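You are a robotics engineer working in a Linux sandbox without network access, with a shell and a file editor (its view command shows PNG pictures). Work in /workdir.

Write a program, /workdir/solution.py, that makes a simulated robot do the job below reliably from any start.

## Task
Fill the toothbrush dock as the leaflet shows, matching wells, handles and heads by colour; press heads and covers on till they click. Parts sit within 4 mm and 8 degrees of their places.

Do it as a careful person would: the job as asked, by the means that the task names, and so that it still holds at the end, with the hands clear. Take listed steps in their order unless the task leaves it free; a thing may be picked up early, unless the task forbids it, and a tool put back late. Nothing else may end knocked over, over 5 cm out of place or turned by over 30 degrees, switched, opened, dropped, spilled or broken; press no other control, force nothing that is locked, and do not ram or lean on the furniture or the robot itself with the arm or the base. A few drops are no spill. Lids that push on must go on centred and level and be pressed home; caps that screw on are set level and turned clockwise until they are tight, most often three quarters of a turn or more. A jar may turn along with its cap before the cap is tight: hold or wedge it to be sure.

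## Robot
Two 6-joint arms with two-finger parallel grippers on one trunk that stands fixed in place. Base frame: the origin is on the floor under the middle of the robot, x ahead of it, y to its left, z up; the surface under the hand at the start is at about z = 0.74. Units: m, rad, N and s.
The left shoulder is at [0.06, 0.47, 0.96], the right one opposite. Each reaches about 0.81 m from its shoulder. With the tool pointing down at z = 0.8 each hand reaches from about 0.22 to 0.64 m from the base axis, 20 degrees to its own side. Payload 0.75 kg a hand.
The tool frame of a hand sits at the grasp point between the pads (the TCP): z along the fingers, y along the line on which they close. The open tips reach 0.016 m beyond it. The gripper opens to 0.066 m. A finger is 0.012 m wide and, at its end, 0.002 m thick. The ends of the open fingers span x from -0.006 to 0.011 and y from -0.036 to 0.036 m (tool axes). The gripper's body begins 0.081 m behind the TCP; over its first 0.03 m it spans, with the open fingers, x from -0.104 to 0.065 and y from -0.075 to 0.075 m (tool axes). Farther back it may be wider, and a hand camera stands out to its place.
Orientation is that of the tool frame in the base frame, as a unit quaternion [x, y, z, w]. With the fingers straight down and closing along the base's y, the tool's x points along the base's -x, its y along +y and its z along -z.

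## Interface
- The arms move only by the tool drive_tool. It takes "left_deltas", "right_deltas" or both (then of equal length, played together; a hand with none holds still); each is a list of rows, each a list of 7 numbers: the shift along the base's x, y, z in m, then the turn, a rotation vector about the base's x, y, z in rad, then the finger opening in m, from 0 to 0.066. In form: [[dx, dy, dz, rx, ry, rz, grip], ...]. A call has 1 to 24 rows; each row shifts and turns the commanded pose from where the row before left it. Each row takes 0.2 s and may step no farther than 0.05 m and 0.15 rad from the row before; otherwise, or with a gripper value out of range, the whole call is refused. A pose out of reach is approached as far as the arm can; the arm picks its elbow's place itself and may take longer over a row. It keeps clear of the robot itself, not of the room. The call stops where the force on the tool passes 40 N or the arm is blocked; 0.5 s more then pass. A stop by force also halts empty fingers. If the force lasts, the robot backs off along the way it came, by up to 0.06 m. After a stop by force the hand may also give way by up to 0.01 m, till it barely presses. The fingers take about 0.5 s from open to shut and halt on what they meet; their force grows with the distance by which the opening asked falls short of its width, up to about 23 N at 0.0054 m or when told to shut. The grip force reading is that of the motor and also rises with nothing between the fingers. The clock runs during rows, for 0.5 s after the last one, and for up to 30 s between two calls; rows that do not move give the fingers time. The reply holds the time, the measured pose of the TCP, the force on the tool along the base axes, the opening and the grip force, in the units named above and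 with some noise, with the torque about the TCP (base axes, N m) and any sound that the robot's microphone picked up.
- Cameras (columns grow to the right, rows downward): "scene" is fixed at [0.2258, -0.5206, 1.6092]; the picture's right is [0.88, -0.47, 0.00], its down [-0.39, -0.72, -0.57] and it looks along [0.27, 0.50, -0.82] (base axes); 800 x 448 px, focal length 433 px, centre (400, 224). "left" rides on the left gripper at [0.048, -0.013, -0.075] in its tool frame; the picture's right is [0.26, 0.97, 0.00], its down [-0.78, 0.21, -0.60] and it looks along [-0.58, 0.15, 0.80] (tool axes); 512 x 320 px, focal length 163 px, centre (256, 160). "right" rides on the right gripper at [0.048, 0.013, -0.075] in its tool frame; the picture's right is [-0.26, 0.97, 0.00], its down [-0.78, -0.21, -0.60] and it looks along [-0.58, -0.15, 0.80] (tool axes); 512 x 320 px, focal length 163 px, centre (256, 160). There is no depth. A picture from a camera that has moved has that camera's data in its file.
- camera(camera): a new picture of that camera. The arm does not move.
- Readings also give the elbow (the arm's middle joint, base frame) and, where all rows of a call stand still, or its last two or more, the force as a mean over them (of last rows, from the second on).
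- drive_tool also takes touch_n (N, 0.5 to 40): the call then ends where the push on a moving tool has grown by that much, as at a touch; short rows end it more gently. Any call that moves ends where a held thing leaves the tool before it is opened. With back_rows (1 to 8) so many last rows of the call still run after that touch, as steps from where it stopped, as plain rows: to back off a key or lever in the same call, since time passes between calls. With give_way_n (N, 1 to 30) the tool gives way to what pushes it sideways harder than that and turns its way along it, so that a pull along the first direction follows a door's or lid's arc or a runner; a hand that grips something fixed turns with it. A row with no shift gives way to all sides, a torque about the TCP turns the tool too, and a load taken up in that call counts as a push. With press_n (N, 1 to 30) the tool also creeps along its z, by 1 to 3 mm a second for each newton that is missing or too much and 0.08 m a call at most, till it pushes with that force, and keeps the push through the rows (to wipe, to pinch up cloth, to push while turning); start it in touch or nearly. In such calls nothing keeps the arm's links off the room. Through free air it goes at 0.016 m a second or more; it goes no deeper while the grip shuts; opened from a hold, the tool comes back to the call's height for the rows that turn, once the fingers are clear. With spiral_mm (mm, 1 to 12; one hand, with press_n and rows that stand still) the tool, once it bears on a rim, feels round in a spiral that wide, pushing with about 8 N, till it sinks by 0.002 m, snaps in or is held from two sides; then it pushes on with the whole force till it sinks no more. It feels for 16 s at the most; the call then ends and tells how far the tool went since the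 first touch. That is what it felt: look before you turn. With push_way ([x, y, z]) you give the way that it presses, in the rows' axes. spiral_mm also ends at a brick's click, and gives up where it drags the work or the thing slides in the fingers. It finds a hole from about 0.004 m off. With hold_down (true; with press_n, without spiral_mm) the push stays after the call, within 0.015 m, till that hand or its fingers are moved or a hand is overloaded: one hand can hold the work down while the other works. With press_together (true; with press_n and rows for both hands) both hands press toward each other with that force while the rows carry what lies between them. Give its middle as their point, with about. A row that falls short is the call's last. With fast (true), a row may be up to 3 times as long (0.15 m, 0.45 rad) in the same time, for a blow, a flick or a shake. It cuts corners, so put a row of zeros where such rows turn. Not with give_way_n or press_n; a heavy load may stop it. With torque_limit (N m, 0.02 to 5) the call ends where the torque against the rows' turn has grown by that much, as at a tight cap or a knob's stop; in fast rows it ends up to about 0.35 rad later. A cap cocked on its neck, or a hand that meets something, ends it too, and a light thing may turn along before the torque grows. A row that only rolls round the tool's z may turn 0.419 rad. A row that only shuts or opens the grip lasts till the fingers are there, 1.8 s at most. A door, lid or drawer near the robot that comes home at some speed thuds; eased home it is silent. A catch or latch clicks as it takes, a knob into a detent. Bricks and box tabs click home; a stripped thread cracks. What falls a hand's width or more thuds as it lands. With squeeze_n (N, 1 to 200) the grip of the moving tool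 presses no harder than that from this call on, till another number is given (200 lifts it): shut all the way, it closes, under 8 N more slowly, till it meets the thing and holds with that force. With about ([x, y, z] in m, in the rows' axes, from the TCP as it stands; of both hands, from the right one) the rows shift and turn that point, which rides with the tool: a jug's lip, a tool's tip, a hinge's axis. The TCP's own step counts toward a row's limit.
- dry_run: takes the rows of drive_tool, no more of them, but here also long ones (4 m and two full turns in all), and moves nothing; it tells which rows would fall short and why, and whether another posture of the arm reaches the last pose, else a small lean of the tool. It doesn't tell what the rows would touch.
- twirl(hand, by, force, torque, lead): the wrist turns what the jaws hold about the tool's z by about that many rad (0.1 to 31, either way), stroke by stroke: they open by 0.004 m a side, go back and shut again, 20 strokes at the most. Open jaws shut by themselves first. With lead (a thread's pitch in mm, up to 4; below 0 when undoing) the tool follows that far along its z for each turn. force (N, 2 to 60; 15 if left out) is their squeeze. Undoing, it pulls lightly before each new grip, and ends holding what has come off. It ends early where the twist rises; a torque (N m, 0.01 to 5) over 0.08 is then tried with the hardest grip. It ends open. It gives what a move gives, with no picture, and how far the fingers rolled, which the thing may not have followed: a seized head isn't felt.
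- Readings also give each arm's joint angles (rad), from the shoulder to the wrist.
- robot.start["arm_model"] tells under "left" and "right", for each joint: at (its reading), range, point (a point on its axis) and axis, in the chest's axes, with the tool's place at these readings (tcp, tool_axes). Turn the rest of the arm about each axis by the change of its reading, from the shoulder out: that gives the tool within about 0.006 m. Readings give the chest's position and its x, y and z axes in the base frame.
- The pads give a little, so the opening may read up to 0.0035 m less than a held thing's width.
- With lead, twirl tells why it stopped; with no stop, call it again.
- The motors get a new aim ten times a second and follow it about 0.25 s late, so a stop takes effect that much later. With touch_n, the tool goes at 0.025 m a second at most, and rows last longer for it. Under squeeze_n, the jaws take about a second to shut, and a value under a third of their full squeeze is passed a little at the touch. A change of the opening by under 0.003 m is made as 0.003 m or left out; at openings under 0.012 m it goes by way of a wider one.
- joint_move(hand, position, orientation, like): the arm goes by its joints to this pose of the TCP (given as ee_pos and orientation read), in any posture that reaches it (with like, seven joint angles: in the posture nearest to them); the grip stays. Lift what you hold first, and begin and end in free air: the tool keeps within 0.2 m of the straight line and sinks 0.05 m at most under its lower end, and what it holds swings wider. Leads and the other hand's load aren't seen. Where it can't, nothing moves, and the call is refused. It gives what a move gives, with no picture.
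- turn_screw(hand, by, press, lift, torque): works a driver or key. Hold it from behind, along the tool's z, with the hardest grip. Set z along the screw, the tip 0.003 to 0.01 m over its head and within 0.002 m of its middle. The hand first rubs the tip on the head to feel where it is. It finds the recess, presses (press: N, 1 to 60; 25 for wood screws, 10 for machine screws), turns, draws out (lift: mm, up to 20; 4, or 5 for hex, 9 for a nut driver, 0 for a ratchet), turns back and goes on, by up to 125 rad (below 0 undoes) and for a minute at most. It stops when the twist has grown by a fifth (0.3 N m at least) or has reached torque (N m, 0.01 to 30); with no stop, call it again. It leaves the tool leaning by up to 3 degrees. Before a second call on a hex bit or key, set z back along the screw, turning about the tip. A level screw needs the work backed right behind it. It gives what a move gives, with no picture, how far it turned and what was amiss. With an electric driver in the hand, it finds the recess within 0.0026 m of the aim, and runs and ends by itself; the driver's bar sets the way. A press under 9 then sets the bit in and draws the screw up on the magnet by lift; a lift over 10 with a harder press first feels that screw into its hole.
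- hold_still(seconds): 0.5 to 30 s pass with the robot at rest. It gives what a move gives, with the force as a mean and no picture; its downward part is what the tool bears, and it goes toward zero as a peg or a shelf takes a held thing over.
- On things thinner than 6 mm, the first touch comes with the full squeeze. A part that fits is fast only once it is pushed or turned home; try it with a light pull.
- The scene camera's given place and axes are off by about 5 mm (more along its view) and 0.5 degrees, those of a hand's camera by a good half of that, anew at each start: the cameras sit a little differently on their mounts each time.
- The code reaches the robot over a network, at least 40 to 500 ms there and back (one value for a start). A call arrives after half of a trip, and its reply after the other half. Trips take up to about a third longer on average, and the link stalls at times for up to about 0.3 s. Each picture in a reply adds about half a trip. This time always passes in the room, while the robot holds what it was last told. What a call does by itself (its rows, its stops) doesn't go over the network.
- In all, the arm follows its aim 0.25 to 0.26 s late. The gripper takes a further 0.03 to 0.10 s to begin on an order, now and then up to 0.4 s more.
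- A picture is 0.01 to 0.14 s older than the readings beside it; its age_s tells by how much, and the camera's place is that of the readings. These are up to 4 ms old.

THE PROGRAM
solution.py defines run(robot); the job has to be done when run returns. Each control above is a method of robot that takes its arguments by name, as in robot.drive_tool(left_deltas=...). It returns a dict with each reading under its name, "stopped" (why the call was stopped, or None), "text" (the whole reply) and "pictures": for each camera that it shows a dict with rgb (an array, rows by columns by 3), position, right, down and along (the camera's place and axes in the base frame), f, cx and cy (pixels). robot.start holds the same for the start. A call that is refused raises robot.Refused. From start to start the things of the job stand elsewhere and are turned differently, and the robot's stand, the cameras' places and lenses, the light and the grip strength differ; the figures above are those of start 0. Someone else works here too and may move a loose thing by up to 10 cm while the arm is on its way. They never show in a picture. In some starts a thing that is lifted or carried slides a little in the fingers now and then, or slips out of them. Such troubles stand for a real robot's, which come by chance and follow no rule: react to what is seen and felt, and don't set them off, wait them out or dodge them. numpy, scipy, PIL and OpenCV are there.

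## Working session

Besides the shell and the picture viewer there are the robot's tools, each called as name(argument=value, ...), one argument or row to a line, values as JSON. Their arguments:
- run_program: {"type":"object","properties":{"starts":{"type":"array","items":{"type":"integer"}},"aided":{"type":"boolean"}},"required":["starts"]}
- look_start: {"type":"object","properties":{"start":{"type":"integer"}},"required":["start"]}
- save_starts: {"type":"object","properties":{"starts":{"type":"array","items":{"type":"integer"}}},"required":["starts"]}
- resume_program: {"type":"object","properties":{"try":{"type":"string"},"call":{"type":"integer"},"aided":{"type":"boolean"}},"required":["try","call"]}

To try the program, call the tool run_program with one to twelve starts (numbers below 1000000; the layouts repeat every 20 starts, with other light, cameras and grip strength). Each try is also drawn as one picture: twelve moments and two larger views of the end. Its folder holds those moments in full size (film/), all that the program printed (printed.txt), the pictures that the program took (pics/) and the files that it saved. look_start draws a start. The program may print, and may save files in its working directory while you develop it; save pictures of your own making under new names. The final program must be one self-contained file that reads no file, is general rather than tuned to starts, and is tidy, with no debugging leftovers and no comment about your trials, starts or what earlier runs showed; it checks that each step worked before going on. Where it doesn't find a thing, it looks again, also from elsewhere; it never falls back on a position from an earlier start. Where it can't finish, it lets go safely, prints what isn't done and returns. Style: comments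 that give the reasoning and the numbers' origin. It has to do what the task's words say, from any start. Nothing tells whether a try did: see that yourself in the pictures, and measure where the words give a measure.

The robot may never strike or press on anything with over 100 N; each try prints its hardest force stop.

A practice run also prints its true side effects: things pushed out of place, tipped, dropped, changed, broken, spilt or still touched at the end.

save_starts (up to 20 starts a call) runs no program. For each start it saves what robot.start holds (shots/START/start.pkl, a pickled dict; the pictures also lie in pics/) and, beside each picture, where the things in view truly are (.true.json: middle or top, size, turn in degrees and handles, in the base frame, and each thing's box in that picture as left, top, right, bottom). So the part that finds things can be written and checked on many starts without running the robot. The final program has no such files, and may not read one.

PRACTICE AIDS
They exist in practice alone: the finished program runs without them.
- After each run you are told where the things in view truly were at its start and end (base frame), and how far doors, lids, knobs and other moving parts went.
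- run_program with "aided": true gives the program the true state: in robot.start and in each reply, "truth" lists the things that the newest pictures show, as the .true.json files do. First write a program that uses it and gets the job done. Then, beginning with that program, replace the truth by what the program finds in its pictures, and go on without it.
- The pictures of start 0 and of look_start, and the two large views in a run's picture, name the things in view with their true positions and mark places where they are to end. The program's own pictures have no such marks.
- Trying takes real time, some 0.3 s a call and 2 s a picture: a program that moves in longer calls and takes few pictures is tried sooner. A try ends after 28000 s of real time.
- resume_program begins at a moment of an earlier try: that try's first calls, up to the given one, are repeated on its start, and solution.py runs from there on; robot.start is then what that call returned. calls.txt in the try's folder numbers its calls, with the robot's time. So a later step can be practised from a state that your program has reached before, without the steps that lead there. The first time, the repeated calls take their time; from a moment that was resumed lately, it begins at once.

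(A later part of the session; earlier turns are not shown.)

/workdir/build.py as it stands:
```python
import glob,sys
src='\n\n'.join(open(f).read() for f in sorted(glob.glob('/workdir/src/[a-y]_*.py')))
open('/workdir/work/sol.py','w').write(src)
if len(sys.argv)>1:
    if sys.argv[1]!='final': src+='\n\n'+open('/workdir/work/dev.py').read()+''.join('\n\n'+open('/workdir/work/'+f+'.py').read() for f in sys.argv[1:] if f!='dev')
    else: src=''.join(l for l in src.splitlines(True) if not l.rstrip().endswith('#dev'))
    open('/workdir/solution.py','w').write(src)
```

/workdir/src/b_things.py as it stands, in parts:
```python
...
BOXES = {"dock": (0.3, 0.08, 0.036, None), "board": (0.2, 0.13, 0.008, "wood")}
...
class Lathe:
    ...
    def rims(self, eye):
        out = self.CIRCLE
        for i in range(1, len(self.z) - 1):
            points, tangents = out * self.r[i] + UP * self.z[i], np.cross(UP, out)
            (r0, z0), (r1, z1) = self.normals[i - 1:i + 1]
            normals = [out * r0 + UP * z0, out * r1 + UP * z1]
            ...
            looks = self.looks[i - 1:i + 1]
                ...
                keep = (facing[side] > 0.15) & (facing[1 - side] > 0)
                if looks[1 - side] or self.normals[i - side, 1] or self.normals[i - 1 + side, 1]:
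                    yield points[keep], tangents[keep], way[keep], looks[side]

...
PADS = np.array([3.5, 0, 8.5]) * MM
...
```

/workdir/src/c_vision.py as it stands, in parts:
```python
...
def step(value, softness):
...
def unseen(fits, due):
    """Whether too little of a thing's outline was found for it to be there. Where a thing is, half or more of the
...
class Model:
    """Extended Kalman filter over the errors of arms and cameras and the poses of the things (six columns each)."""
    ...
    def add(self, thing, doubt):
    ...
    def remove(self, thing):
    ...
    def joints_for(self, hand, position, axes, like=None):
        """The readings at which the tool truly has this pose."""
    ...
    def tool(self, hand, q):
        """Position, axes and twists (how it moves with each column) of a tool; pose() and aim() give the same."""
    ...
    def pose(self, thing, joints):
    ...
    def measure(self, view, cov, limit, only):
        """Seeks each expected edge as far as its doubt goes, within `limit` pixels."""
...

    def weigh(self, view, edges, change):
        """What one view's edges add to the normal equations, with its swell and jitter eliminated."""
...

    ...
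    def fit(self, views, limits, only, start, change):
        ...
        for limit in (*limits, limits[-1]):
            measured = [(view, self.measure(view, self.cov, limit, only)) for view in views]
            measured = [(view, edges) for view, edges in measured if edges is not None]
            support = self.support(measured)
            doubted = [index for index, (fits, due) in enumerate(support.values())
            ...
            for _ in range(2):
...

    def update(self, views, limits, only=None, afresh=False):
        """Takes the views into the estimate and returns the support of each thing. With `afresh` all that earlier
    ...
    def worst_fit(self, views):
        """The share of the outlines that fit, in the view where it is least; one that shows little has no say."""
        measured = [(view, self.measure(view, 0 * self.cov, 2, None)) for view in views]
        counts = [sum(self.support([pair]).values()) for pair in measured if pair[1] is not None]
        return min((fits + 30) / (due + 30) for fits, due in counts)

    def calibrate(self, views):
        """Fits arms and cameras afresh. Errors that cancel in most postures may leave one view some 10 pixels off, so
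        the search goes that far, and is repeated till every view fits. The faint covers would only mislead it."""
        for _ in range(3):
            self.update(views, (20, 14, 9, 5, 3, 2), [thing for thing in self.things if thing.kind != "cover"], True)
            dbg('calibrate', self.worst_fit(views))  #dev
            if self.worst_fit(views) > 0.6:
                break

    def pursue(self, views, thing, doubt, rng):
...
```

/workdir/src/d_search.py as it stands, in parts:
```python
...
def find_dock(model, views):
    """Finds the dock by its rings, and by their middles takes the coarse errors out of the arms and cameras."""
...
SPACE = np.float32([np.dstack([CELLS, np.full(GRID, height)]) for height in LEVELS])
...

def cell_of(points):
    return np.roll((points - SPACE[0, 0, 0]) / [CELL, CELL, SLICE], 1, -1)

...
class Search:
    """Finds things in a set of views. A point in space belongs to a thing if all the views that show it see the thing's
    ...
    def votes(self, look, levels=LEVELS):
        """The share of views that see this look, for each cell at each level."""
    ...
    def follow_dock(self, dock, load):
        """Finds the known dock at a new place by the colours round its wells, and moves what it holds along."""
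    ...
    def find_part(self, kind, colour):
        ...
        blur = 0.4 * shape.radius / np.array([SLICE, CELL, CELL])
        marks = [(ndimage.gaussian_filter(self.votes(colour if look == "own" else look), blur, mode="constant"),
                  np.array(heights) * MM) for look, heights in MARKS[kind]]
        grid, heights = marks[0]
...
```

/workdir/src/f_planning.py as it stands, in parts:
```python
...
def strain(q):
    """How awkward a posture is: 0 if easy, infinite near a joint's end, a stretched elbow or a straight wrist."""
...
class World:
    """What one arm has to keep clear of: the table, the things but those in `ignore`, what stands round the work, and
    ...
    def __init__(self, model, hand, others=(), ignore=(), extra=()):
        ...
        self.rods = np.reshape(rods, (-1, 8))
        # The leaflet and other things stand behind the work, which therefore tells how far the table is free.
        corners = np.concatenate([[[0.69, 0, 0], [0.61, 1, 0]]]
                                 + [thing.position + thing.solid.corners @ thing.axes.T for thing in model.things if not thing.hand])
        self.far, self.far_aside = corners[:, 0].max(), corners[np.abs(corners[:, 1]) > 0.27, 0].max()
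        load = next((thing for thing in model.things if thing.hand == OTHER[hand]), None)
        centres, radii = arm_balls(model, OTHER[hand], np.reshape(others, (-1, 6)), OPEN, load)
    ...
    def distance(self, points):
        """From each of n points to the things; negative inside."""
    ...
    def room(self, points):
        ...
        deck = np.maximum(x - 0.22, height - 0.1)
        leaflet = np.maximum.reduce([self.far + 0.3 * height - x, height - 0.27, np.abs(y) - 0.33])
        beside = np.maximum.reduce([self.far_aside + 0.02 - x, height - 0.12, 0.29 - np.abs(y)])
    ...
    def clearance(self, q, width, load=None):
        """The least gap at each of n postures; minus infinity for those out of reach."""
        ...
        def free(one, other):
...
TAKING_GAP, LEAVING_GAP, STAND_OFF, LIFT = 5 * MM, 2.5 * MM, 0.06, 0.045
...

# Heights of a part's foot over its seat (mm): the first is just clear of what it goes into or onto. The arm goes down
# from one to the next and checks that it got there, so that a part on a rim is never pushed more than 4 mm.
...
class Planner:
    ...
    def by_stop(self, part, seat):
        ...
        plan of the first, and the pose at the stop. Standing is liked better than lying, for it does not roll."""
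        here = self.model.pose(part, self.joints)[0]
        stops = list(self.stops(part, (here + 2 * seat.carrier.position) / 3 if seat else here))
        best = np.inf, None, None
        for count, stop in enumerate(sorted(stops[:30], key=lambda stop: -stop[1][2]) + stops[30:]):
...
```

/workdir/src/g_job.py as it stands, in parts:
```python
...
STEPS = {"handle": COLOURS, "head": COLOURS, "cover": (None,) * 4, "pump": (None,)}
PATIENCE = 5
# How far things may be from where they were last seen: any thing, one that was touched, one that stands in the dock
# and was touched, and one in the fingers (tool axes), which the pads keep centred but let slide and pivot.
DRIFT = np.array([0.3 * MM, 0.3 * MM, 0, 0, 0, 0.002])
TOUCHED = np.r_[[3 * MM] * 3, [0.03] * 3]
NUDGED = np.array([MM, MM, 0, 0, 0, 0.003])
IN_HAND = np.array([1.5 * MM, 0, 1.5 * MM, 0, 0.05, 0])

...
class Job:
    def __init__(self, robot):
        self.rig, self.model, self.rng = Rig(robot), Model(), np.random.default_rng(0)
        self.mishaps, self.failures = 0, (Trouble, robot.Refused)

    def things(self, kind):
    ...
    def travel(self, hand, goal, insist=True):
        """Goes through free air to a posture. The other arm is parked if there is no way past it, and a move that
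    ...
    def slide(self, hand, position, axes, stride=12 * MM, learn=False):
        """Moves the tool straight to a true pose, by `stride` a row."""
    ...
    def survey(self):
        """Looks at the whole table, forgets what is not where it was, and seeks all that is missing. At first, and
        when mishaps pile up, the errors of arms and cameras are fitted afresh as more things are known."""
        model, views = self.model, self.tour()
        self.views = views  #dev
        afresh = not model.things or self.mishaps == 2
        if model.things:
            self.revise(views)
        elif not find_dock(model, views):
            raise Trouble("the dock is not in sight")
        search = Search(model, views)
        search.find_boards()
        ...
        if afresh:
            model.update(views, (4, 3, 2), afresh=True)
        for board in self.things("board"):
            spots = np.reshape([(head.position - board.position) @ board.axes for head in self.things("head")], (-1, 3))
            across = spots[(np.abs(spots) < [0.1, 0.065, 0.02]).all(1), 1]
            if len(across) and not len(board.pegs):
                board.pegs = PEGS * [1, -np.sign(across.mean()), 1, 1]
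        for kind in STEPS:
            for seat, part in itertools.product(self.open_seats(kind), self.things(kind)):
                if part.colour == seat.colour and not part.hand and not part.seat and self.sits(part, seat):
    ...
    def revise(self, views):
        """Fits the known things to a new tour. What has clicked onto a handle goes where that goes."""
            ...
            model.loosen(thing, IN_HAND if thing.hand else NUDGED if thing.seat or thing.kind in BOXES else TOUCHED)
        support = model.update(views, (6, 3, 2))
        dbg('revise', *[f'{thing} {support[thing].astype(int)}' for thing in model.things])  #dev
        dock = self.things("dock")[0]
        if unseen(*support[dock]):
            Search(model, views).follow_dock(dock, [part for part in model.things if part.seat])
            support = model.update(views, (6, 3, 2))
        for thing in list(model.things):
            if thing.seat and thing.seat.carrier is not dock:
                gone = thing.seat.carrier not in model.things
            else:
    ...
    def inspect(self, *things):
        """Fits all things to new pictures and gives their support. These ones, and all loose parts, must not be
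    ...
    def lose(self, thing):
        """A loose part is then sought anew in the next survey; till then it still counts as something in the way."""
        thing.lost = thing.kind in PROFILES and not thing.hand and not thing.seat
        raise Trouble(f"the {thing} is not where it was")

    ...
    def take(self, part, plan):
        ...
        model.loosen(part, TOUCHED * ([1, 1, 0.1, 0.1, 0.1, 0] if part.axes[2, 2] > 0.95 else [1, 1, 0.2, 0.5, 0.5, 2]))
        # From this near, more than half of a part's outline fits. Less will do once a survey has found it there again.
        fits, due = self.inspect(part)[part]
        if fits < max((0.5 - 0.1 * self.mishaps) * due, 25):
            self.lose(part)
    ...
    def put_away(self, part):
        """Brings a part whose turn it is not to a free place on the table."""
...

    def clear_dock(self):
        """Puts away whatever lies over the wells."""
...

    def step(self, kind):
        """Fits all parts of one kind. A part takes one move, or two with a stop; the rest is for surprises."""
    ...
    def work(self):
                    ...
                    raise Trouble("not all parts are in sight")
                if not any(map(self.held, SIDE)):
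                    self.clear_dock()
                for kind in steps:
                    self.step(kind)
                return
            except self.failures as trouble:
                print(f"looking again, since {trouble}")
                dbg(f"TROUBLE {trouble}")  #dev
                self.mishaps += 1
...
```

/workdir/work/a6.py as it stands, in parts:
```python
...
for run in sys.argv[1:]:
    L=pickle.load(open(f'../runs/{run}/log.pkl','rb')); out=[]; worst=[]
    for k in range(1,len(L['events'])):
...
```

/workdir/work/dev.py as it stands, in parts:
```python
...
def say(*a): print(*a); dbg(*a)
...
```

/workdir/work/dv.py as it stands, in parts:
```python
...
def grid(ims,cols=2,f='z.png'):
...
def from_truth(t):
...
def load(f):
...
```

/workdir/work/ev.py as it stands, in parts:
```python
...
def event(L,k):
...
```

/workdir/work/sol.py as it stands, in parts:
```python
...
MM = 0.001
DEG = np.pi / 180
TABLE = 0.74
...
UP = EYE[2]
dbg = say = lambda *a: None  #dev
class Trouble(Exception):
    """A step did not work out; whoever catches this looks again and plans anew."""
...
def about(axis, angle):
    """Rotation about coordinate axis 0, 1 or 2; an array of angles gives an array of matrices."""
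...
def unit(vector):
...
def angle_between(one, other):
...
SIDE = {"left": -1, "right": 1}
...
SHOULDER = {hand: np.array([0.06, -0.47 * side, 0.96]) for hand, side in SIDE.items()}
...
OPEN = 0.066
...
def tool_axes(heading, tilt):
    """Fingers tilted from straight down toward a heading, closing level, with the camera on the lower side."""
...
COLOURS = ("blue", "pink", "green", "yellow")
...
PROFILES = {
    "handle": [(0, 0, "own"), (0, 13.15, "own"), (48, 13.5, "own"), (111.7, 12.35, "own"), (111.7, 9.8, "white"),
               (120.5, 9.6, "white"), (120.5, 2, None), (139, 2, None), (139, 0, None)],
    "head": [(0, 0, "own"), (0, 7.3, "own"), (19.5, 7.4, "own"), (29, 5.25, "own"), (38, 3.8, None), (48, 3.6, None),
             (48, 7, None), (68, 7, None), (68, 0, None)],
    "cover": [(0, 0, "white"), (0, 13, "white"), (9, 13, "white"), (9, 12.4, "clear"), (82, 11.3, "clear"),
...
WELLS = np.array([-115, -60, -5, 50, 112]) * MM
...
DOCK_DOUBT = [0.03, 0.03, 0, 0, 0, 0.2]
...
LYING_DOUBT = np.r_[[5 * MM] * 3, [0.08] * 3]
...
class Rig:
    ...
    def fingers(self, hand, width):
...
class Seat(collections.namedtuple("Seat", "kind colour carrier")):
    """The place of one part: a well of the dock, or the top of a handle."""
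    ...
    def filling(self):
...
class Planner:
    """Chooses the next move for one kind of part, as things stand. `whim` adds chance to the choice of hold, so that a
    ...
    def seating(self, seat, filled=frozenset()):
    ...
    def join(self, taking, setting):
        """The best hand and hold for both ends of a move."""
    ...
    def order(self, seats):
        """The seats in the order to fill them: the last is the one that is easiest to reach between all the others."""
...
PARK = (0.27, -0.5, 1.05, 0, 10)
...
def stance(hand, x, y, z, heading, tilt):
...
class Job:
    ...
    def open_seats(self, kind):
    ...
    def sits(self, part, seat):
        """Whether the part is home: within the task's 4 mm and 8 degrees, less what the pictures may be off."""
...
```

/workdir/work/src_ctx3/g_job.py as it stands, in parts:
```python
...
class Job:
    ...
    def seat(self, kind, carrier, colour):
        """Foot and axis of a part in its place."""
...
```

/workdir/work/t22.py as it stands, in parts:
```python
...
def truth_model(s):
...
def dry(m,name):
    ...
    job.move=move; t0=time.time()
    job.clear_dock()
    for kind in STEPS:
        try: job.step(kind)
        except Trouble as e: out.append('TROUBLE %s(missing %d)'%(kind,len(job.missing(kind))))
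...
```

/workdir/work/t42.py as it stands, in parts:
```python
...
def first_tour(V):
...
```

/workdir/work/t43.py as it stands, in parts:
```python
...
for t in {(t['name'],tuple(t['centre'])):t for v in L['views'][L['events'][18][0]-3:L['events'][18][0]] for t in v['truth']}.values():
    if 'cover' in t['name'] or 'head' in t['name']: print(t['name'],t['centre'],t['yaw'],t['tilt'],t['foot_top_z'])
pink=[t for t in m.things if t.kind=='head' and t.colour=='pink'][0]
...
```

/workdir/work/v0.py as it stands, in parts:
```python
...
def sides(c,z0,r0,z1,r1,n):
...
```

```bash
cd /workdir/work && cat > t44.py <<'E'
"""t44.py RUN... : when did loose things move (truth), outside of being carried"""
import pickle,sys,numpy as np
for run in sys.argv[1:]:
    L=pickle.load(open(f'../runs/{run}/log.pkl','rb')); last={}; print('==',run)
    ev={e[0]-1:i for i,e in enumerate(L['events'])}; e=-1
    for i,v in enumerate(L['views']):
        e=ev.get(i,e)
        if v['camera']!='scene': continue
        T=list({(t['name'],tuple(t['centre'])):t for w in L['views'][max(i-2,0):i+1] for t in w['truth']}.values())
        for name in {t['name'] for t in T}:
            new=[t for t in T if t['name']==name]; old=last.setdefault(name,[])
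            for t in new:
                d=[np.linalg.norm(np.subtract(t['centre'],o['centre'])) for o in old]
                if d and min(d)<.0025: continue
                if old and i>3 and t['foot_top_z'][0]<.75 and (t['tilt']>20 or 'board' in name or 'dock' in name):
                    o=old[int(np.argmin(d))]; print(' ev',e,'call',v['n'],name,o['centre'],o['tilt'],'->',t['centre'],t['tilt'],'%.0f mm'%(min(d)*1e3))
                    if len(old)>=(4 if 'cover' in name else 1): old.remove(o)
                old.append(t)
E
python3 t44.py 018_start0 018_start4 018_start6 018_start8 018_start11 018_start12; for s in 0 4 6 11; do echo $s; grep -n "^fit\|^aside\|^   event\|TROUBLE" ../runs/018_start$s/debug.txt | awk '/event/{e=$3;next}{print e+1, $0}' | cut -d' ' -f1-5 | sed 's/[0-9]*://' | tr '\n' ';'; echo; done
```

```text
== 018_start0
 ev 32 call 323 brush cover [0.496, -0.149, 0.758] 98 -> [0.494, -0.147, 0.758] 98 3 mm
 ev 43 call 416 brush cover [0.428, -0.368, 0.753] 90 -> [0.424, -0.456, 0.753] 90 88 mm
== 018_start4
 ev 40 call 393 brush cover [0.475, -0.358, 0.753] 90 -> [0.473, -0.366, 0.753] 90 8 mm
== 018_start6
 ev 17 call 178 brush cover [0.527, -0.332, 0.759] 82 -> [0.53, -0.332, 0.758] 82 3 mm
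 ev 35 call 345 brush cover [0.53, -0.332, 0.758] 82 -> [0.529, -0.335, 0.758] 82 3 mm
 ev 38 call 368 brush cover [0.529, -0.335, 0.758] 82 -> [0.53, -0.406, 0.753] 90 71 mm
 ev 47 call 486 brush cover [0.467, -0.33, 0.758] 99 -> [0.465, -0.332, 0.758] 99 3 mm
== 018_start8
 ev 1 call 82 green toothbrush handle [0.255, 0.492, 1.022] 31 -> [0.391, 0.496, 0.754] 91 301 mm
 ev 19 call 263 brush cover [0.542, -0.378, 0.757] 84 -> [0.52, -0.56, 0.753] 90 183 mm
== 018_start11
 ev 49 call 463 brush cover [0.574, -0.339, 0.757] 97 -> [0.52, -0.401, 0.753] 90 82 mm
== 018_start12
 ev 35 call 354 brush head board [0.534, -0.235, 0.749] 0 -> [0.532, -0.237, 0.749] 0 3 mm
 ev 46 call 460 brush cover [0.359, -0.153, 0.797] 91 -> [0.36, -0.156, 0.752] 90 45 mm
0
1 aside pump left t;3 fit yellow handle left;7 fit green handle left;11 fit pink handle left;15 fit blue handle left;19 fit yellow head right;23 fit green head right;27 fit pink head right;31 fit blue head right;35 fit cover right t;39 fit cover right t;43 fit cover right t;44 TROUBLE the cover is;44 fit cover right t;48 fit cover right t;52 fit pump right t;
4
1 fit blue handle left;4 fit pink handle left;8 fit green handle left;12 fit yellow handle left;16 aside blue head right;19 fit blue head left;23 fit pink head right;27 fit green head right;31 fit yellow head right;35 fit cover right t;39 aside cover right t;42 fit cover left t;46 fit cover right t;50 fit cover right t;54 fit pump left t;
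6
1 fit blue handle left;4 fit pink handle left;8 fit green handle left;12 fit yellow handle left;16 aside blue head right;19 fit blue head left;23 aside pink head right;26 fit yellow head right;30 fit pink head left;34 fit green head right;38 aside cover right t;39 TROUBLE the cover is;39 aside cover right t;42 fit cover left t;46 aside cover right t;49 fit cover left t;53 fit cover right t;57 fit cover right t;61 fit pump left t;
11
1 fit yellow handle left;4 fit green handle left;8 fit pink handle left;12 fit blue handle left;16 fit green head right;20 aside pink head right;23 fit pink head left;27 aside blue head right;30 fit blue head left;34 fit yellow head right;38 fit cover right t;42 aside cover right t;45 fit cover left t;49 aside cover right t;50 TROUBLE the cover is;50 aside cover right t;53 fit cover left t;57 aside cover right t;60 fit cover left t;64 fit pump left t;
```

```bash
cd /workdir/work && cat > t45.py <<'E'
from t22 import *
for s in range(20):
    T={}
    for f in glob.glob(f'/workdir/shots/{s}/pics/*.true.json'):
        for t in json.load(open(f))['things']: T[t['name']]=t
    m=truth_model(s); d=[t for t in m.things if t.kind=='dock'][0]
    W=d.position+np.outer(WELLS,d.axes[:,0]); far=np.min([np.linalg.norm((W-SHOULDER[h])[:,:2],axis=1) for h in SIDE],0)
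    l=T.get('toothbrush dock leaflet'); o=[(n[:12],t['centre'][:2],t['size'][:2]) for n,t in T.items() if not from_truth(t) and 'leaflet' not in n]
    c=np.concatenate([t.position+t.solid.corners@t.axes.T for t in m.things])
    print(s,'far %.3f w%d'%(far.max(),far.argmax()),'yaw',int(T['toothbrush dock']['yaw']),'xmax mid %.2f all %.2f'%(c[abs(c[:,1])<.27,0].max(),c[:,0].max()),l and (l['centre'][:2],l['yaw'],l['size'][1]),o)
E
python3 t45.py
```

```text
0 far 0.724 w4 yaw -27 xmax mid 0.69 all 0.69 None []
1 far 0.672 w4 yaw 37 xmax mid 0.66 all 0.66 None []
2 far 0.622 w0 yaw -169 xmax mid 0.65 all 0.65 None []
3 far 0.706 w4 yaw -86 xmax mid 0.64 all 0.65 None []
4 far 0.666 w0 yaw -157 xmax mid 0.67 all 0.67 None []
5 far 0.758 w0 yaw 163 xmax mid 0.73 all 0.73 None []
6 far 0.674 w0 yaw -141 xmax mid 0.69 all 0.69 None []
7 far 0.702 w0 yaw 126 xmax mid 0.64 all 0.64 None []
8 far 0.693 w2 yaw -92 xmax mid 0.65 all 0.65 None []
9 far 0.726 w3 yaw -75 xmax mid 0.68 all 0.68 None []
10 far 0.720 w4 yaw 9 xmax mid 0.70 all 0.70 None []
11 far 0.631 w3 yaw -111 xmax mid 0.62 all 0.62 None []
12 far 0.621 w4 yaw 37 xmax mid 0.64 all 0.64 None []
13 far 0.752 w4 yaw -15 xmax mid 0.74 all 0.74 None []
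14 far 0.673 w4 yaw -35 xmax mid 0.64 all 0.64 None []
15 far 0.709 w0 yaw 145 xmax mid 0.66 all 0.66 None []
16 far 0.681 w4 yaw 33 xmax mid 0.69 all 0.69 None []
17 far 0.726 w0 yaw -169 xmax mid 0.69 all 0.72 None []
18 far 0.705 w0 yaw 160 xmax mid 0.67 all 0.67 None []
19 far 0.684 w0 yaw -149 xmax mid 0.66 all 0.71 None []
```

```bash
cd /workdir/work && cat > t46.py <<'E'
import pickle,glob
seen=set()
for f in sorted(glob.glob('../runs/018*/log.pkl')+glob.glob('../runs/014*/log.pkl')+glob.glob('../runs/009*/log.pkl')):
    L=pickle.load(open(f,'rb'))
    print(f[8:-8],[(t['name'][-14:],t['centre'],t['size'],t['yaw']) for t in {t['name']:t for t in L['truth'].values() if not any(k in t['name'] for k in('handle','head','cover','pump')) and t['name']!='toothbrush dock'}.values()])
E
python3 t46.py
```

```text
Traceback (most recent call last):
  File "/workdir/work/t46.py", line 5, in <module>
    print(f[8:-8],[(t['name'][-14:],t['centre'],t['size'],t['yaw']) for t in {t['name']:t for t in L['truth'].values() if not any(k in t['name'] for k in('handle','head','cover','pump')) and t['name']!='toothbrush dock'}.values()])
                                                ~^^^^^^^^
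KeyError: 'size'
```

```bash
cd /workdir/work && sed -i "s/t\['centre'\],t\['size'\],t\['yaw'\]/t['centre'],t.get('size'),t.get('yaw')/" t46.py && python3 t46.py | cut -c1-260
```

```text
009_start22 [('orange t-shirt', [0.712, 0.446, 0.773], None, None), ('h dock leaflet', [0.788, 0.079, 0.873], [0.42, 0.193, 0.265], -93.0)]
009_start24 [('orange t-shirt', [0.712, 0.446, 0.773], None, None), ('h dock leaflet', [0.822, 0.02, 0.873], [0.42, 0.193, 0.265], -87.0)]
009_start25 [('orange t-shirt', [0.762, 0.396, 0.773], None, None), ('h dock leaflet', [0.845, -0.018, 0.873], [0.42, 0.193, 0.265], -90.0)]
009_start26 [('orange t-shirt', [0.712, 0.446, 0.773], None, None), ('h dock leaflet', [0.818, 0.104, 0.873], [0.42, 0.193, 0.265], -92.0)]
009_start27 [('orange t-shirt', [0.712, 0.446, 0.773], None, None), ('h dock leaflet', [0.791, 0.007, 0.873], [0.42, 0.193, 0.265], -85.0)]
009_start28 [('orange t-shirt', [0.762, 0.396, 0.773], None, None), ('h dock leaflet', [0.845, 0.033, 0.873], [0.42, 0.193, 0.265], -85.0)]
014_start1 [('orange t-shirt', [0.712, 0.396, 0.773], None, None), ('h dock leaflet', [0.8, 0.041, 0.873], [0.42, 0.193, 0.265], -89.0)]
014_start14 [('orange t-shirt', [0.712, 0.396, 0.773], None, None), ('h dock leaflet', [0.804, 0.031, 0.873], [0.42, 0.193, 0.265], -86.0)]
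014_start2 [('orange t-shirt', [0.712, 0.446, 0.773], None, None), ('h dock leaflet', [0.788, 0.079, 0.873], [0.42, 0.193, 0.265], -93.0)]
014_start7 [('orange t-shirt', [0.712, 0.446, 0.773], None, None), ('h dock leaflet', [0.791, 0.008, 0.873], [0.42, 0.193, 0.265], -85.0)]
018_start0 [('orange t-shirt', [0.712, 0.396, 0.773], None, None), ('h dock leaflet', [0.809, -0.058, 0.873], [0.42, 0.193, 0.265], -92.0)]
018_start11 [('orange t-shirt', [0.712, 0.446, 0.773], None, None), ('h dock leaflet', [0.77, -0.021, 0.873], [0.42, 0.193, 0.265], -90.0)]
018_start12 [('orange t-shirt', [0.712, 0.396, 0.773], None, None), ('h dock leaflet', [0.804, -0.06, 0.873], [0.42, 0.193, 0.265], -87.0)]
018_start3 [('orange t-shirt', [0.762, 0.496, 0.773], None, None), ('h dock leaflet', [0.84, 0.075, 0.873], [0.42, 0.193, 0.265], -96.0)]
018_start4 [('orange t-shirt', [0.712, 0.446, 0.773], None, None), ('h dock leaflet', [0.822, 0.02, 0.873], [0.42, 0.193, 0.265], -87.0)]
018_start6 [('orange t-shirt', [0.712, 0.446, 0.773], None, None), ('h dock leaflet', [0.818, 0.104, 0.873], [0.42, 0.193, 0.265], -92.0)]
018_start8 [('orange t-shirt', [0.762, 0.396, 0.773], None, None), ('h dock leaflet', [0.845, 0.033, 0.873], [0.42, 0.193, 0.265], -85.0)]
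018_start9 [('orange t-shirt', [0.712, 0.446, 0.773], None, None), ('h dock leaflet', [0.806, 0.098, 0.873], [0.42, 0.193, 0.265], -91.0)]
```

```bash
cd /workdir && cp -r src work/src_ctx5 && cat > work/t47.py <<'E'
from t22 import *
for i in sys.argv[2:]:
    m=truth_model(int(i)); d=[t for t in m.things if t.kind=='dock'][0]
    d.position=d.position-float(sys.argv[1])*d.axes[:,0]*np.sign(d.axes[0,0])
    dry(m,f'{i}/{sys.argv[1]}')
E
python3 build.py; cd work; export OMP_NUM_THREADS=1; (python3 t47.py 0 0 5 10 13 15 17 18 > a.txt &  python3 t47.py 0.04 0 5 10 13 15 17 18 > b.txt; wait); cat a.txt b.txt
```

```text
Still running in the background as job /tmp/bash_jobs.1000/88e156b0332e (pid 5198).
```

```bash
cat /tmp/bash_jobs.1000/88e156b0332e/stdout
```

```text
0/0, [L 0.5 up], hayL 0.6/80, hagL 0.1/30, hapL 0.1/20, habL 0.1/20, heyR 0.4/50, hegR 0.5/40, hepR 0.4/50, hebR 8.4/50, coyR 1.3/90, cogR 1.4/80, copR 1.4/60, cobR 1.4/80, pubR 1.0/60, 70s
5/0, habL 3.5/80, hapL 0.6/80, hagL 0.1/30, hayL 0.1/20, [R 0.4 up], hebL 1.5/60, [R 0.3 up], hepL 0.8/40, hegR 0.9/60, heyR 0.5/50, copR 1.5/90, cogR 1.8/60, coyR 3.2/70, TROUBLE cover(missing 0), pubL 0.1/20, 182s
10/0, [R 1.6 up], hayL 1.9/60, hagL 0.8/50, hapL 0.4/40, habL 0.1/40, heyR 0.4/30, hegR 0.4/20, hepR 0.3/20, hebR 0.3/20, coyR 0.3/40, cogR 0.2/30, copR 1.7/80, [R 2.5 lie], cobR 1.0/90, [L 0.6 up], pubR 4.1/70, 110s
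13/0, hayL 0.4/40, hagL 0.0/30, hapL 0.0/30, habL 0.1/20, [R 0.4 up], heyL 0.5/40, hegR 1.6/60, hepR 0.8/60, hebR 0.6/60, cogR 2.1/90, copR 1.3/90, cobR 2.2/60, [R 2.6 lie], coyL 2.6/80, TROUBLE pump(missing 0), 163s
15/0, habL 0.8/40, hapL 0.1/30, hagL 0.1/20, hayL 0.1/20, hebR 0.7/50, hepR 0.5/50, hegR 0.5/50, heyR 0.4/50, cobR 0.6/60, copR 1.0/90, coyR 1.4/90, cogR 2.7/60, pubL 0.1/60, 56s
17/0, habL 3.0/50, hapL 0.3/40, hagL 0.2/30, hayL 0.1/20, [R 0.8 up], hebL 0.5/50, hegR 0.5/40, heyR 0.4/30, [R 3.9 up], hepL 0.5/50, [R 1.3 up], cobL 0.6/60, copR 1.9/70, cogR 1.6/60, coyR 1.8/70, pubL 0.1/20, 73s
18/0, habL 0.7/40, hapL 0.1/30, hagL 0.1/20, hayL 0.1/20, hebR 1.4/60, hepR 0.8/60, hegR 0.5/50, heyR 0.4/50, cobR 1.4/90, copR 1.2/90, coyR 2.2/90, [R 3.3 lie], cogR 1.0/90, pubL 0.1/60, 59s
0/0.04, [L 0.5 up], hayL 0.2/40, hagL 0.1/30, hapL 0.1/20, habL 0.1/20, heyR 0.4/50, hegR 0.5/40, hepR 0.4/50, hebR 8.4/50, coyR 1.3/90, cogR 1.4/80, copR 1.4/80, cobR 1.7/80, pubR 0.7/50, 82s
5/0.04, habL 1.5/40, hapL 0.2/40, hagL 0.0/30, hayL 0.1/20, [R 0.4 up], hebL 0.8/50, hepR 1.8/60, hegR 0.7/60, heyR 0.5/50, cobR 1.9/90, copR 2.0/70, cogR 3.2/70, coyR 1.5/100, pubL 0.1/60, 46s
10/0.04, [R 1.6 up], hayL 1.0/80, hagL 0.5/40, hapL 0.2/40, habL 0.1/30, heyR 0.4/30, hegR 0.4/20, hepR 0.3/20, hebR 0.3/20, coyR 0.2/30, cogR 0.2/20, copR 1.7/80, [R 2.5 lie], cobR 1.0/90, [L 0.6 up], pubR 2.0/70, 119s
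13/0.04, hayL 0.1/30, hagL 0.0/30, hapL 0.1/20, habL 0.1/20, [R 0.4 up], heyL 0.3/30, hegR 1.0/60, hepR 0.5/50, hebR 0.5/60, coyR 2.3/90, cogR 1.4/90, copR 2.2/60, cobR 2.7/110, pubL 8.8/70, 89s
15/0.04, habL 0.3/30, hapL 0.1/20, hagL 0.1/20, hayL 0.1/20, hebR 0.6/50, hepR 0.4/50, hegR 0.5/50, heyR 0.5/50, cobR 0.5/60, coyR 1.0/90, cogR 1.4/90, copR 2.7/60, pubL 0.1/60, 84s
17/0.04, habL 1.1/40, hapL 0.2/40, hagL 0.1/30, hayL 0.1/20, hebR 1.0/60, hepR 6.0/40, hegR 0.4/30, heyR 0.3/20, cobR 2.4/80, copR 1.3/90, cogR 1.7/60, coyR 1.7/70, pubL 0.1/20, 88s
18/0.04, habL 0.4/30, hapL 0.1/20, hagL 0.1/20, hayL 0.1/20, hebR 0.9/60, hepR 0.4/50, hegR 0.5/50, heyR 0.4/50, cobR 1.2/90, cogR 1.1/90, coyR 2.2/90, [R 3.3 lie], copR 1.0/90, pubL 0.1/60, 81s
```

```bash
cd /workdir/work && cat > t48.py <<'E'
from t22 import *
def seatcosts(m):
    d=[t for t in m.things if t.kind=='dock'][0]
    for t in [t for t in m.things if t.kind in PROFILES]: m.remove(t)
    H=[m.add(Seat('handle',c,d).filling(),np.zeros(6)) for c in COLOURS]
    for h in H: m.add(Seat('head',h.colour,h).filling(),np.zeros(6))
    J={h:stance(h,*PARK) for h in SIDE}; rng=np.random.default_rng(0); out=[]
    P=Planner(m,J,'cover',rng,0); S=[Seat('cover',None,h) for h in H]; done=[]
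    for s in P.order(S):
        out.append(min((P.holds.cost+c).min() for c,_ in P.seating(s,frozenset(done)).values())); done.append(s)
    for s in S: m.add(s.filling(),np.zeros(6))
    P=Planner(m,J,'pump',rng,0); out.append(min((P.holds.cost+c).min() for c,_ in P.seating(Seat('pump',None,d)).values()))
    return np.array(out)
if __name__=='__main__':
  for i in sys.argv[1:]:
    for ax,lat,rot in ((40,0,0),(45,0,0),(38,-15,7),(35,-20,10),(30,-25,14),(38,15,-7)):
        m=truth_model(int(i)); d=[t for t in m.things if t.kind=='dock'][0]; w=d.axes[:,0]*np.sign(d.axes[0,0])
        d.position=d.position-ax*MM*w+lat*MM*np.cross(UP,w); d.axes=about(2,rot*DEG)@d.axes
        print(i,ax,lat,rot,seatcosts(m),flush=True)
E
export OMP_NUM_THREADS=1; (python3 t48.py 13 > a.txt &  python3 t48.py 5 > b.txt; wait); cat a.txt b.txt
```

```text
13 40 0 0 [0.21 0.1  0.11 0.11 8.83]
13 45 0 0 [0.16 0.1  0.11 0.11 6.13]
13 38 -15 7 [0.21 0.11 0.11 0.11 3.39]
13 35 -20 10 [0.18 0.11 0.11 0.09 2.81]
13 30 -25 14 [0.2  0.11 0.11 0.09 2.3 ]
13 38 15 -7 [0.13 0.11 0.1  0.1   inf]
5 40 0 0 [0.92 0.17 0.11 0.11 0.07]
5 45 0 0 [0.62 0.17 0.11 0.11 0.07]
5 38 -15 7 [1.03 0.24 0.11 0.11 0.04]
5 35 -20 10 [1.08 0.3  0.11 0.11 0.04]
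5 30 -25 14 [0.94 0.29 0.11 0.11 0.02]
5 38 15 -7 [1.69 0.21 0.11 0.1  0.06]
```

```bash
cd /workdir && python3 - <<'E'
import re
def sub(f,a,b,n=1):
    s=open(f).read(); assert s.count(a)==n,(f,a,s.count(a)); open(f,'w').write(s.replace(a,b))
B,C,D,F,G=('src/'+x for x in('b_things.py','c_vision.py','d_search.py','f_planning.py','g_job.py'))
sub(B,"if looks[1 - side] or self.normals[i - side, 1] or self.normals[i - 1 + side, 1]:","if looks[1 - side] or max(abs(z0), abs(z1)) > 0.5:")
sub(C,'''        the search goes that far, and is repeated till every view fits. The faint covers would only mislead it."""
        for _ in range(3):
            self.update(views, (20, 14, 9, 5, 3, 2), [thing for thing in self.things if thing.kind != "cover"], True)
            dbg('calibrate', self.worst_fit(views))  #dev
            if self.worst_fit(views) > 0.6:
                break
''','''        the search goes that far, and twice. The faint covers would only mislead it."""
        for _ in range(2):
            self.update(views, (20, 14, 9, 5, 3, 2), [thing for thing in self.things if thing.kind != "cover"], True)
''')
sub(D,'''def cell_of(points):''','''def free_depths(model):
    """How far ahead the table is free in its middle and at its sides. The leaflet and other things stand behind the
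    work, and no nearer than 0.67 and 0.61 m."""
    x, y, _ = np.concatenate([[[0.67, 0, 0], [0.61, 1, 0]]] + [thing.position + thing.solid.corners @ thing.axes.T
                                                               for thing in model.things if not thing.hand]).T
    return x[np.abs(y) < 0.27].max(), x[np.abs(y) > 0.27].max()


def cell_of(points):''')
sub(D,'''        marks = [(ndimage.gaussian_filter(self.votes(colour if look == "own" else look), blur, mode="constant"),
''','''        # The leaflet's drawings, which begin 3 cm over the table, would pass for parts.
        x, y, z = np.moveaxis(SPACE, -1, 0)
        real = (x < free_depths(self.model)[0]) | (np.abs(y) > 0.33) | (z < TABLE + 0.03)
        marks = [(ndimage.gaussian_filter(real * self.votes(colour if look == "own" else look), blur, mode="constant"),
''')
sub(F,'''        # The leaflet and other things stand behind the work, which therefore tells how far the table is free.
        corners = np.concatenate([[[0.69, 0, 0], [0.61, 1, 0]]]
                                 + [thing.position + thing.solid.corners @ thing.axes.T for thing in model.things if not thing.hand])
        self.far, self.far_aside = corners[:, 0].max(), corners[np.abs(corners[:, 1]) > 0.27, 0].max()
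''','''        self.far, self.far_aside = free_depths(model)
''')
sub(F,"leaflet = np.maximum.reduce([self.far + 0.3 * height - x,","leaflet = np.maximum.reduce([self.far + 0.35 * height - x,")
sub(F,'''        here = self.model.pose(part, self.joints)[0]
        stops = list(self.stops(part, (here + 2 * seat.carrier.position) / 3 if seat else here))
''','''        dock = next(thing for thing in self.model.things if thing.kind == "dock")
        goal = seat.pose()[0] if seat else dock.position
        stops = list(self.stops(part, (self.model.pose(part, self.joints)[0] + 2 * goal) / 3))
''')
sub(F,'''# Heights of a part's foot over its seat''','''def hook(model, spots, ignore):
    """The hand, and its posture at the first spot, whose shut fingertips can pass all the spots most nearly upright."""
    heading, tilt = (grid.ravel() * DEG for grid in np.meshgrid(np.arange(-90, 91, 15), (0, 10, 20, 30)))
    axes, options = tool_axes(heading, tilt), []
    for hand in SIDE:
        q = np.array([model.joints_for(hand, spot - axes @ PADS, axes) for spot in spots])
        gaps = World(model, hand, (), ignore).clearance(q.reshape(-1, 6), 0).reshape(q.shape[:2]).min(0)
        cost = np.where(gaps > 0.01, strain(q).max(0) + 2 * tilt + np.ptp(q, axis=0).max(1), np.inf)
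        options.append((cost.min(), hand, q[0, cost.argmin()]))
    cost, hand, q = min(options, key=lambda option: option[0])
    return (hand, q) if cost < np.inf else None


# Heights of a part's foot over its seat''')
sub(G,'''        self.mishaps, self.failures = 0, (Trouble, robot.Refused)''','''        self.mishaps, self.dock_drawn, self.failures = 0, False, (Trouble, robot.Refused)''')
sub(G,'''At first, and
        when mishaps pile up, the errors of arms and cameras are fitted afresh as more things are known."""''','''At first, and
        whenever the views disagree, the errors of arms and cameras are fitted afresh as more things are known."""''')
sub(G,'''        afresh = not model.things or self.mishaps == 2
        if model.things:
            self.revise(views)
        elif not find_dock(model, views):
            raise Trouble("the dock is not in sight")
''','''        first = not model.things
        if not first:
            self.revise(views)
        elif not find_dock(model, views):
            raise Trouble("the dock is not in sight")
        afresh = first or model.worst_fit(views) < AGREEMENT
''')
sub(G,'''            model.update(views, (4, 3, 2), afresh=True)
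''','''            model.update(views, (4, 3, 2), afresh=True)
        say('  worst fit %.2f' % model.worst_fit(views), 'afresh', afresh)  #dev
        if first and self.mishaps < 2 and model.worst_fit(views) < AGREEMENT:
            self.model = Model()
            raise Trouble("the pictures do not agree")
''')
sub(G,'''PATIENCE = 5
''','''PATIENCE = 5
# With arms and cameras rightly fitted, half or more of the outlines fit in every view; with a wrong fit far fewer do.
AGREEMENT = 0.42
# A well this far from both shoulders is reached only by the stretched arm, straight along the dock; the dock is then
# pulled by this way. The shut fingers have this much play in a well.
FAR_WELL, PULL, HOOK_PLAY = 0.735, 0.048, 6 * MM
''')
sub(G,'''        support = model.update(views, (6, 3, 2))
        dbg('revise', *[f'{thing} {support[thing].astype(int)}' for thing in model.things])  #dev
        dock = self.things("dock")[0]
        if unseen(*support[dock]):
            Search(model, views).follow_dock(dock, [part for part in model.things if part.seat])
            support = model.update(views, (6, 3, 2))
        for thing''','''        dock = self.things("dock")[0]
        if dock.lost or unseen(*model.support(model.measure_all(views, model.cov, 2))[dock]):
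            Search(model, views).follow_dock(dock, [part for part in model.things if part.seat])
            dock.lost = False
        support = model.update(views, (6, 3, 2))
        dbg('revise', *[f'{thing} {support[thing].astype(int)}' for thing in model.things])  #dev
        for thing''')
sub(C,'''    def weigh(self, view, edges, change):''','''    def measure_all(self, views, cov, limit, only=None):
        measured = [(view, self.measure(view, cov, limit, only)) for view in views]
        return [(view, edges) for view, edges in measured if edges is not None]

    def weigh(self, view, edges, change):''')
sub(C,'''            measured = [(view, self.measure(view, self.cov, limit, only)) for view in views]
            measured = [(view, edges) for view, edges in measured if edges is not None]
''','''            measured = self.measure_all(views, self.cov, limit, only)
''')
sub(C,'''        measured = [(view, self.measure(view, 0 * self.cov, 2, None)) for view in views]
        counts = [sum(self.support([pair]).values()) for pair in measured if pair[1] is not None]
''','''        counts = [sum(self.support([pair]).values()) for pair in self.measure_all(views, self.cov, 2)]
''')
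sub(G,'''        """A loose part is then sought anew in the next survey; till then it still counts as something in the way."""
        thing.lost = thing.kind in PROFILES and not thing.hand and not thing.seat
''','''        """The thing is then sought anew in the next survey; till then it still counts as something in the way."""
        thing.lost = not thing.hand and not thing.seat
''')
sub(G,"max((0.5 - 0.1 * self.mishaps) * due, 25)","max((0.5 - 0.03 * self.mishaps) * due, 25)")
sub(G,"Less will do once a survey has found it there again.","A little less will do once it was sought anew.")
s=open(G).read()
a=s.index("    def clear_dock(self):"); b=s.index("    def step(self, kind):")
s=s[:a]+'''    def make_room(self, kind):
        """Puts away what lies on the dock, and on the board that the parts of this kind stand on: taking them jolts
        the board, and a cover that drops off its edge rolls far enough to leave the table."""
        def on(part, box):
            points = (part.position + part.solid.corners @ part.axes.T - box.position) @ box.axes
            return (np.abs(points[:, :2]) < box.solid.half[:2] - 5 * MM).all(1).any()

        loose = [part for part in self.model.things if part.kind in PROFILES and not part.seat]
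        standing = [part for part in loose if part.kind == kind and part.axes[2, 2] > 0.95]
        boxes = self.things("dock") + [board for board in self.things("board") if any(on(part, board) for part in standing)]
        # Twice round, since one part may be out of reach till another is gone.
        for part in 2 * loose:
            if part.axes[2, 2] < 0.95 and any(on(part, box) for box in boxes):
                self.put_away(part)

    def draw_dock(self):
        """A far well cannot be reached past the brushes in the nearer ones. Such a dock is pulled nearer and more
        across the arm's way while it is empty, by the shut fingers in its nearest well. Its middle moves by about
        4 cm and it turns by about 10 degrees, well within what the task allows."""
        model, dock = self.model, self.things("dock")[0]
        near, far = sorted((dock.position + dock.axes @ [well, 0, BOXES["dock"][2]] for well in WELLS[[0, -1]]),
                           key=lambda well: well[0])
        reach, along = min((far - shoulder for shoulder in SHOULDER.values()), key=np.linalg.norm), unit(far - near)
        if self.dock_drawn or np.hypot(*reach[:2]) < FAR_WELL or along[0] < 0.7 or any(part.seat for part in model.things):
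            return
        corners, world = dock.position + dock.solid.corners @ dock.axes.T, World(model, "left", ignore=[dock])
        for slant, pull in ((45, PULL), (0, 0.8 * PULL)):
            way = -about(2, slant * DEG * np.sign(np.cross(reach, along)[2])) @ along
            inside = near - 5 * MM * UP + np.outer([0, pull + HOOK_PLAY, pull], way)
            spots = np.array([inside[0] + STAND_OFF * UP, *inside, inside[-1] + STAND_OFF * UP])
            if world.distance(corners + pull * way).min() > 5 * MM and (found := hook(model, spots, [dock])):
                break
        else:
            return
        hand, before = found[0], dock.position
        self.travel(hand, found[1])
        self.inspect(dock)
        self.rig.fingers(hand, 0)
        axes = self.tool(hand)[1]
        path = spots + dock.position - before - axes @ PADS
        self.slide(hand, path[1], axes, 6 * MM)
        if np.linalg.norm(self.tool(hand)[0] - path[1]) > 4 * MM:
            raise Trouble("the fingers do not go into the well")
        self.dock_drawn = dock.lost = True
        for position in path[2:]:
            self.slide(hand, position, axes, 5 * MM)
            say('  pulled', (self.tool(hand)[0] - position) * 1e3, np.array(self.rig.reply[hand + '_contact_force']))  #dev
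        self.rig.fingers(hand, OPEN)
        self.survey()
        say('  dock moved', (dock.position - before) * 1e3, 'turned %.1f' % (angle_between(np.sign(dock.axes[0, 0]) * dock.axes[:, 0], along) / DEG))  #dev

'''+s[b:]
open(G,'w').write(s)
sub(G,'''                if not any(map(self.held, SIDE)):
                    self.clear_dock()
                for kind in steps:
                    self.step(kind)
''','''                for kind in steps:
                    if not any(map(self.held, SIDE)):
                        self.make_room(kind)
                        self.draw_dock()
                    self.step(kind)
''')
sub('work/t22.py','''    job.clear_dock()
    for kind in STEPS:
        try: job.step(kind)''','''    for kind in STEPS:
        try: job.make_room(kind); job.step(kind)''')
E
python3 build.py; cat work/t42.py
```

```text
"""t42.py RUN [draw]: replay the first survey"""
from dv import *
import sol
def first_tour(V):
    n=1
    while V[n].camera!='left' or V[n-1].camera!='right':
        n+=1
        if n>=len(V) or V[n].camera=='scene': break
    return V[:n]
def survey(run,verbose=False):
    L,V=load(f'../runs/{run.split("+")[0]}/log.pkl'); V=first_tour(V); del L
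    if '+' in run:
        rng=np.random.default_rng(sum(map(ord,run))); d={h:rng.normal(size=6)*[.012,.012,.012,.03,.025,.03] for h in SIDE}
        for v in V: v.joints={h:v.joints[h]+d[h] for h in SIDE}
    job=Job.__new__(Job); job.model=Model(); job.rng=np.random.default_rng(0); job.mishaps=0
    class R: joints=V[-1].joints; reply={'t':0}
    job.rig=R; job.tour=lambda:V
    sol.dbg=lambda *a: a[0]=='calibrate' and print('%.2f'%a[1],end=' ')
    if verbose: sol.dbg=sol.say=print
    job.survey(); return job,V
def per_view(m,V):
    out=[]
    for v in V:
        e=m.measure(v,m.cov*0,2,None)
        if e is None: out.append('-'); continue
        s=np.sum(list(m.support([(v,e)]).values()),0); out.append('%s%d/%d'%(v.camera[0],100*s[0]/max(s[1],1),s[1]))
    return ' '.join(out)
if __name__=='__main__':
  for run in [a for a in sys.argv[1:] if a[0]=='0']:
    t0=time.time(); job,V=survey(run,'v' in sys.argv); m=job.model
    z=m.errors/np.sqrt(np.diag(Model().cov))
    print(run,len(m.things),'chi2 %.0f %.0f %.0f'%((z[:17]**2).sum(),(z[17:34]**2).sum(),(z[34:]**2).sum()),' '.join(x.split('/')[0] for x in per_view(m,V).split()),'%.0fs'%(time.time()-t0),flush=True)
    if 'v' in sys.argv: print(m.errors[:17]*1e3,'\n',m.errors[17:34]*1e3)
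    if 'draw' in sys.argv:
        for v in V: m.aim(v)
        grid([draw(m,v,1) for v in V[1:]],4)
```

```bash
cd /workdir/work && cat > t49.py <<'E'
"""t49.py RUN...: replay later tours, also with the dock displaced in the model"""
from ev import *
import sol
from t42 import first_tour
for run in sys.argv[1:]:
    L,V=load(f'../runs/{run}/log.pkl'); ends=[e[0] for e in L['events']]
    tours=[i for i in range(1,len(V)-5) if V[i].camera=='scene' and V[i+1].camera==V[i+2].camera=='left'][:3]
    for i in tours:
        k=max(j for j,n in enumerate(ends) if n<=i); T=first_tour(V[i:])
        for move in (0,1):
            m,_=event(L,k); m.cov[:40,:40]*=.003
            dock=[t for t in m.things if t.kind=='dock'][0]; p0,R0=dock.position.copy(),dock.axes.copy()
            job=Job.__new__(Job); job.model=m; job.rng=np.random.default_rng(0); job.mishaps=1
            for t in m.things: t.doubt=DOCK_DOUBT if t.kind in BOXES else LYING_DOUBT
            for kind in STEPS:
                for seat,part in itertools.product(job.open_seats(kind),job.things(kind)):
                    class R: joints=T[-1].joints; reply={'t':0}
                    job.rig=R
                    if part.colour==seat.colour and not part.hand and not part.seat and job.sits(part,seat): part.seat=seat
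            if move:
                Z=about(2,.2)
                for t in m.things:
                    if t is dock or t.seat: t.position,t.axes=p0+[.03,.02,0]+Z@(t.position-p0),Z@t.axes
            job.tour=lambda:T; out=[]
            sol.say=lambda *a: out.append(' '.join(map(str,a))); sol.dbg=lambda *a: a[0]=='dock again' and out.append('again %.2f'%a[1])
            t0=time.time()
            try: job.survey()
            except Trouble as e: out.append(str(e))
            print(run,k,move,'seated',sum(bool(t.seat) for t in m.things),(dock.position-p0)[:2]*1e3,'%.2f'%(angle_between(dock.axes[:,0],R0[:,0])/DEG),*out,'%.0fs'%(time.time()-t0),flush=True)
E
export OMP_NUM_THREADS=1; (python3 t49.py 018_start0 018_start6 018_start11 > a.txt 2>&1 & (python3 t42.py 018_start8 v | grep -v "^  " | cut -c1-120; python3 t49.py 018_start8) > b.txt 2>&1; wait); cat a.txt b.txt | cut -c1-260
```

```text
018_start0 43 0 seated 10 [-0.01 -0.06] 0.01   gone cover   worst fit 0.67 afresh False survey t 0 16 things; missing [] 5s
018_start0 43 1 seated 10 [ 0.   -0.18] 0.02 again 2.40   gone cover   worst fit 0.68 afresh False survey t 0 16 things; missing [] 5s
018_start6 38 0 seated 8 [-0.24  0.2 ] 0.02   gone cover   worst fit 0.66 afresh False survey t 0 16 things; missing [] 4s
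018_start6 38 1 seated 8 [-0.34  0.38] 0.04 again 2.28   gone cover   worst fit 0.66 afresh False survey t 0 16 things; missing [] 5s
018_start11 49 0 seated 10 [0.15 0.17] 0.02   gone cover   worst fit 0.63 afresh False survey t 0 16 things; missing [] 5s
018_start11 49 1 seated 10 [0.23 0.22] 0.03 again 2.12   gone cover   worst fit 0.62 afresh False survey t 0 16 things; missing [] 5s
board 0.5642749667167664
board 0.5595574975013733
blue handle strength 0.62 [614.14 302.32 747.41] [-0.07  0.09  0.99]
pink handle strength 0.81 [612.98 378.17 741.07] [-0.1   0.05  0.99]
green handle strength 0.82 [616.19 232.38 741.46] [-0.05  0.05  1.  ]
yellow handle strength 0.84 [547.42 266.19 741.05] [-0.04  0.09  1.  ]
pump strength 0.61 [359.95  96.08 754.78] [0.97 0.25 0.06]
blue head strength 0.50 [ 522.21 -237.8   745.37] [-0.01  0.03  1.  ]
pink head strength 0.76 [ 528.36 -336.63  746.44] [-0.1   0.1   0.99]
green head strength 0.72 [ 519.04 -186.35  745.93] [-0.01  0.02  1.  ]
yellow head strength 0.66 [ 524.97 -288.04  746.42] [-0.  0.  1.]
cover strength 0.65 [ 569.84 -360.14  767.69] [ 0.85 -0.47 -0.23]
cover strength 0.65 [ 378.16 -174.92  764.01] [-0.   -0.98 -0.18]
cover strength 0.64 [ 579.43 -395.8   760.68] [-0.9   0.43  0.01]
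cover strength 0.57 [ 414.9  -268.25  761.58] [-0.36 -0.92 -0.15]
survey t 0 16 things; missing []
018_start8 16 chi2 10 5 4 s91 l90 l94 l83 l87 l79 l91 l91 l92 r69 r83 r63 r66 r78 r78 r84 r81 31s
[-19.3   -9.98  -9.18  48.24  25.97  82.54   1.19   2.16  -1.75  -0.6   11.74  -0.23   0.89   0.17  -1.16   0.17  -0.17]
 [ 3.51 -7.86 -3.26 -7.69 15.2  18.2   0.32  0.73  0.04 -2.72  7.24  0.95 -0.52  0.75 -5.91  0.78 -2.83]
018_start8 1 0 seated 0 [ 0.24 -0.17] 0.05   gone green head   worst fit 0.80 afresh False survey t 0 16 things; missing [] 2s
018_start8 1 1 seated 0 [ 0.3  -0.17] 0.06 again 2.15   worst fit 0.80 afresh False survey t 0 16 things; missing [] 2s
018_start8 1 0 seated 0 [ 0.15 -0.09] 0.04   gone blue head   worst fit 0.65 afresh False survey t 0 16 things; missing [] 4s
018_start8 1 1 seated 0 [ 0.16 -0.1 ] 0.04 again 2.89   gone blue head   worst fit 0.65 afresh False survey t 0 16 things; missing [] 4s
018_start8 21 0 seated 4 [ 0.07 -0.09] 0.02   gone cover   gone cover   worst fit 0.68 afresh False survey t 0 15 things; missing [('cover', None)] 7s
018_start8 21 1 seated 4 [ 0.05 -0.14] 0.03 again 2.04   gone cover   gone cover   worst fit 0.68 afresh False survey t 0 15 things; missing [('cover', None)] 7s
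```

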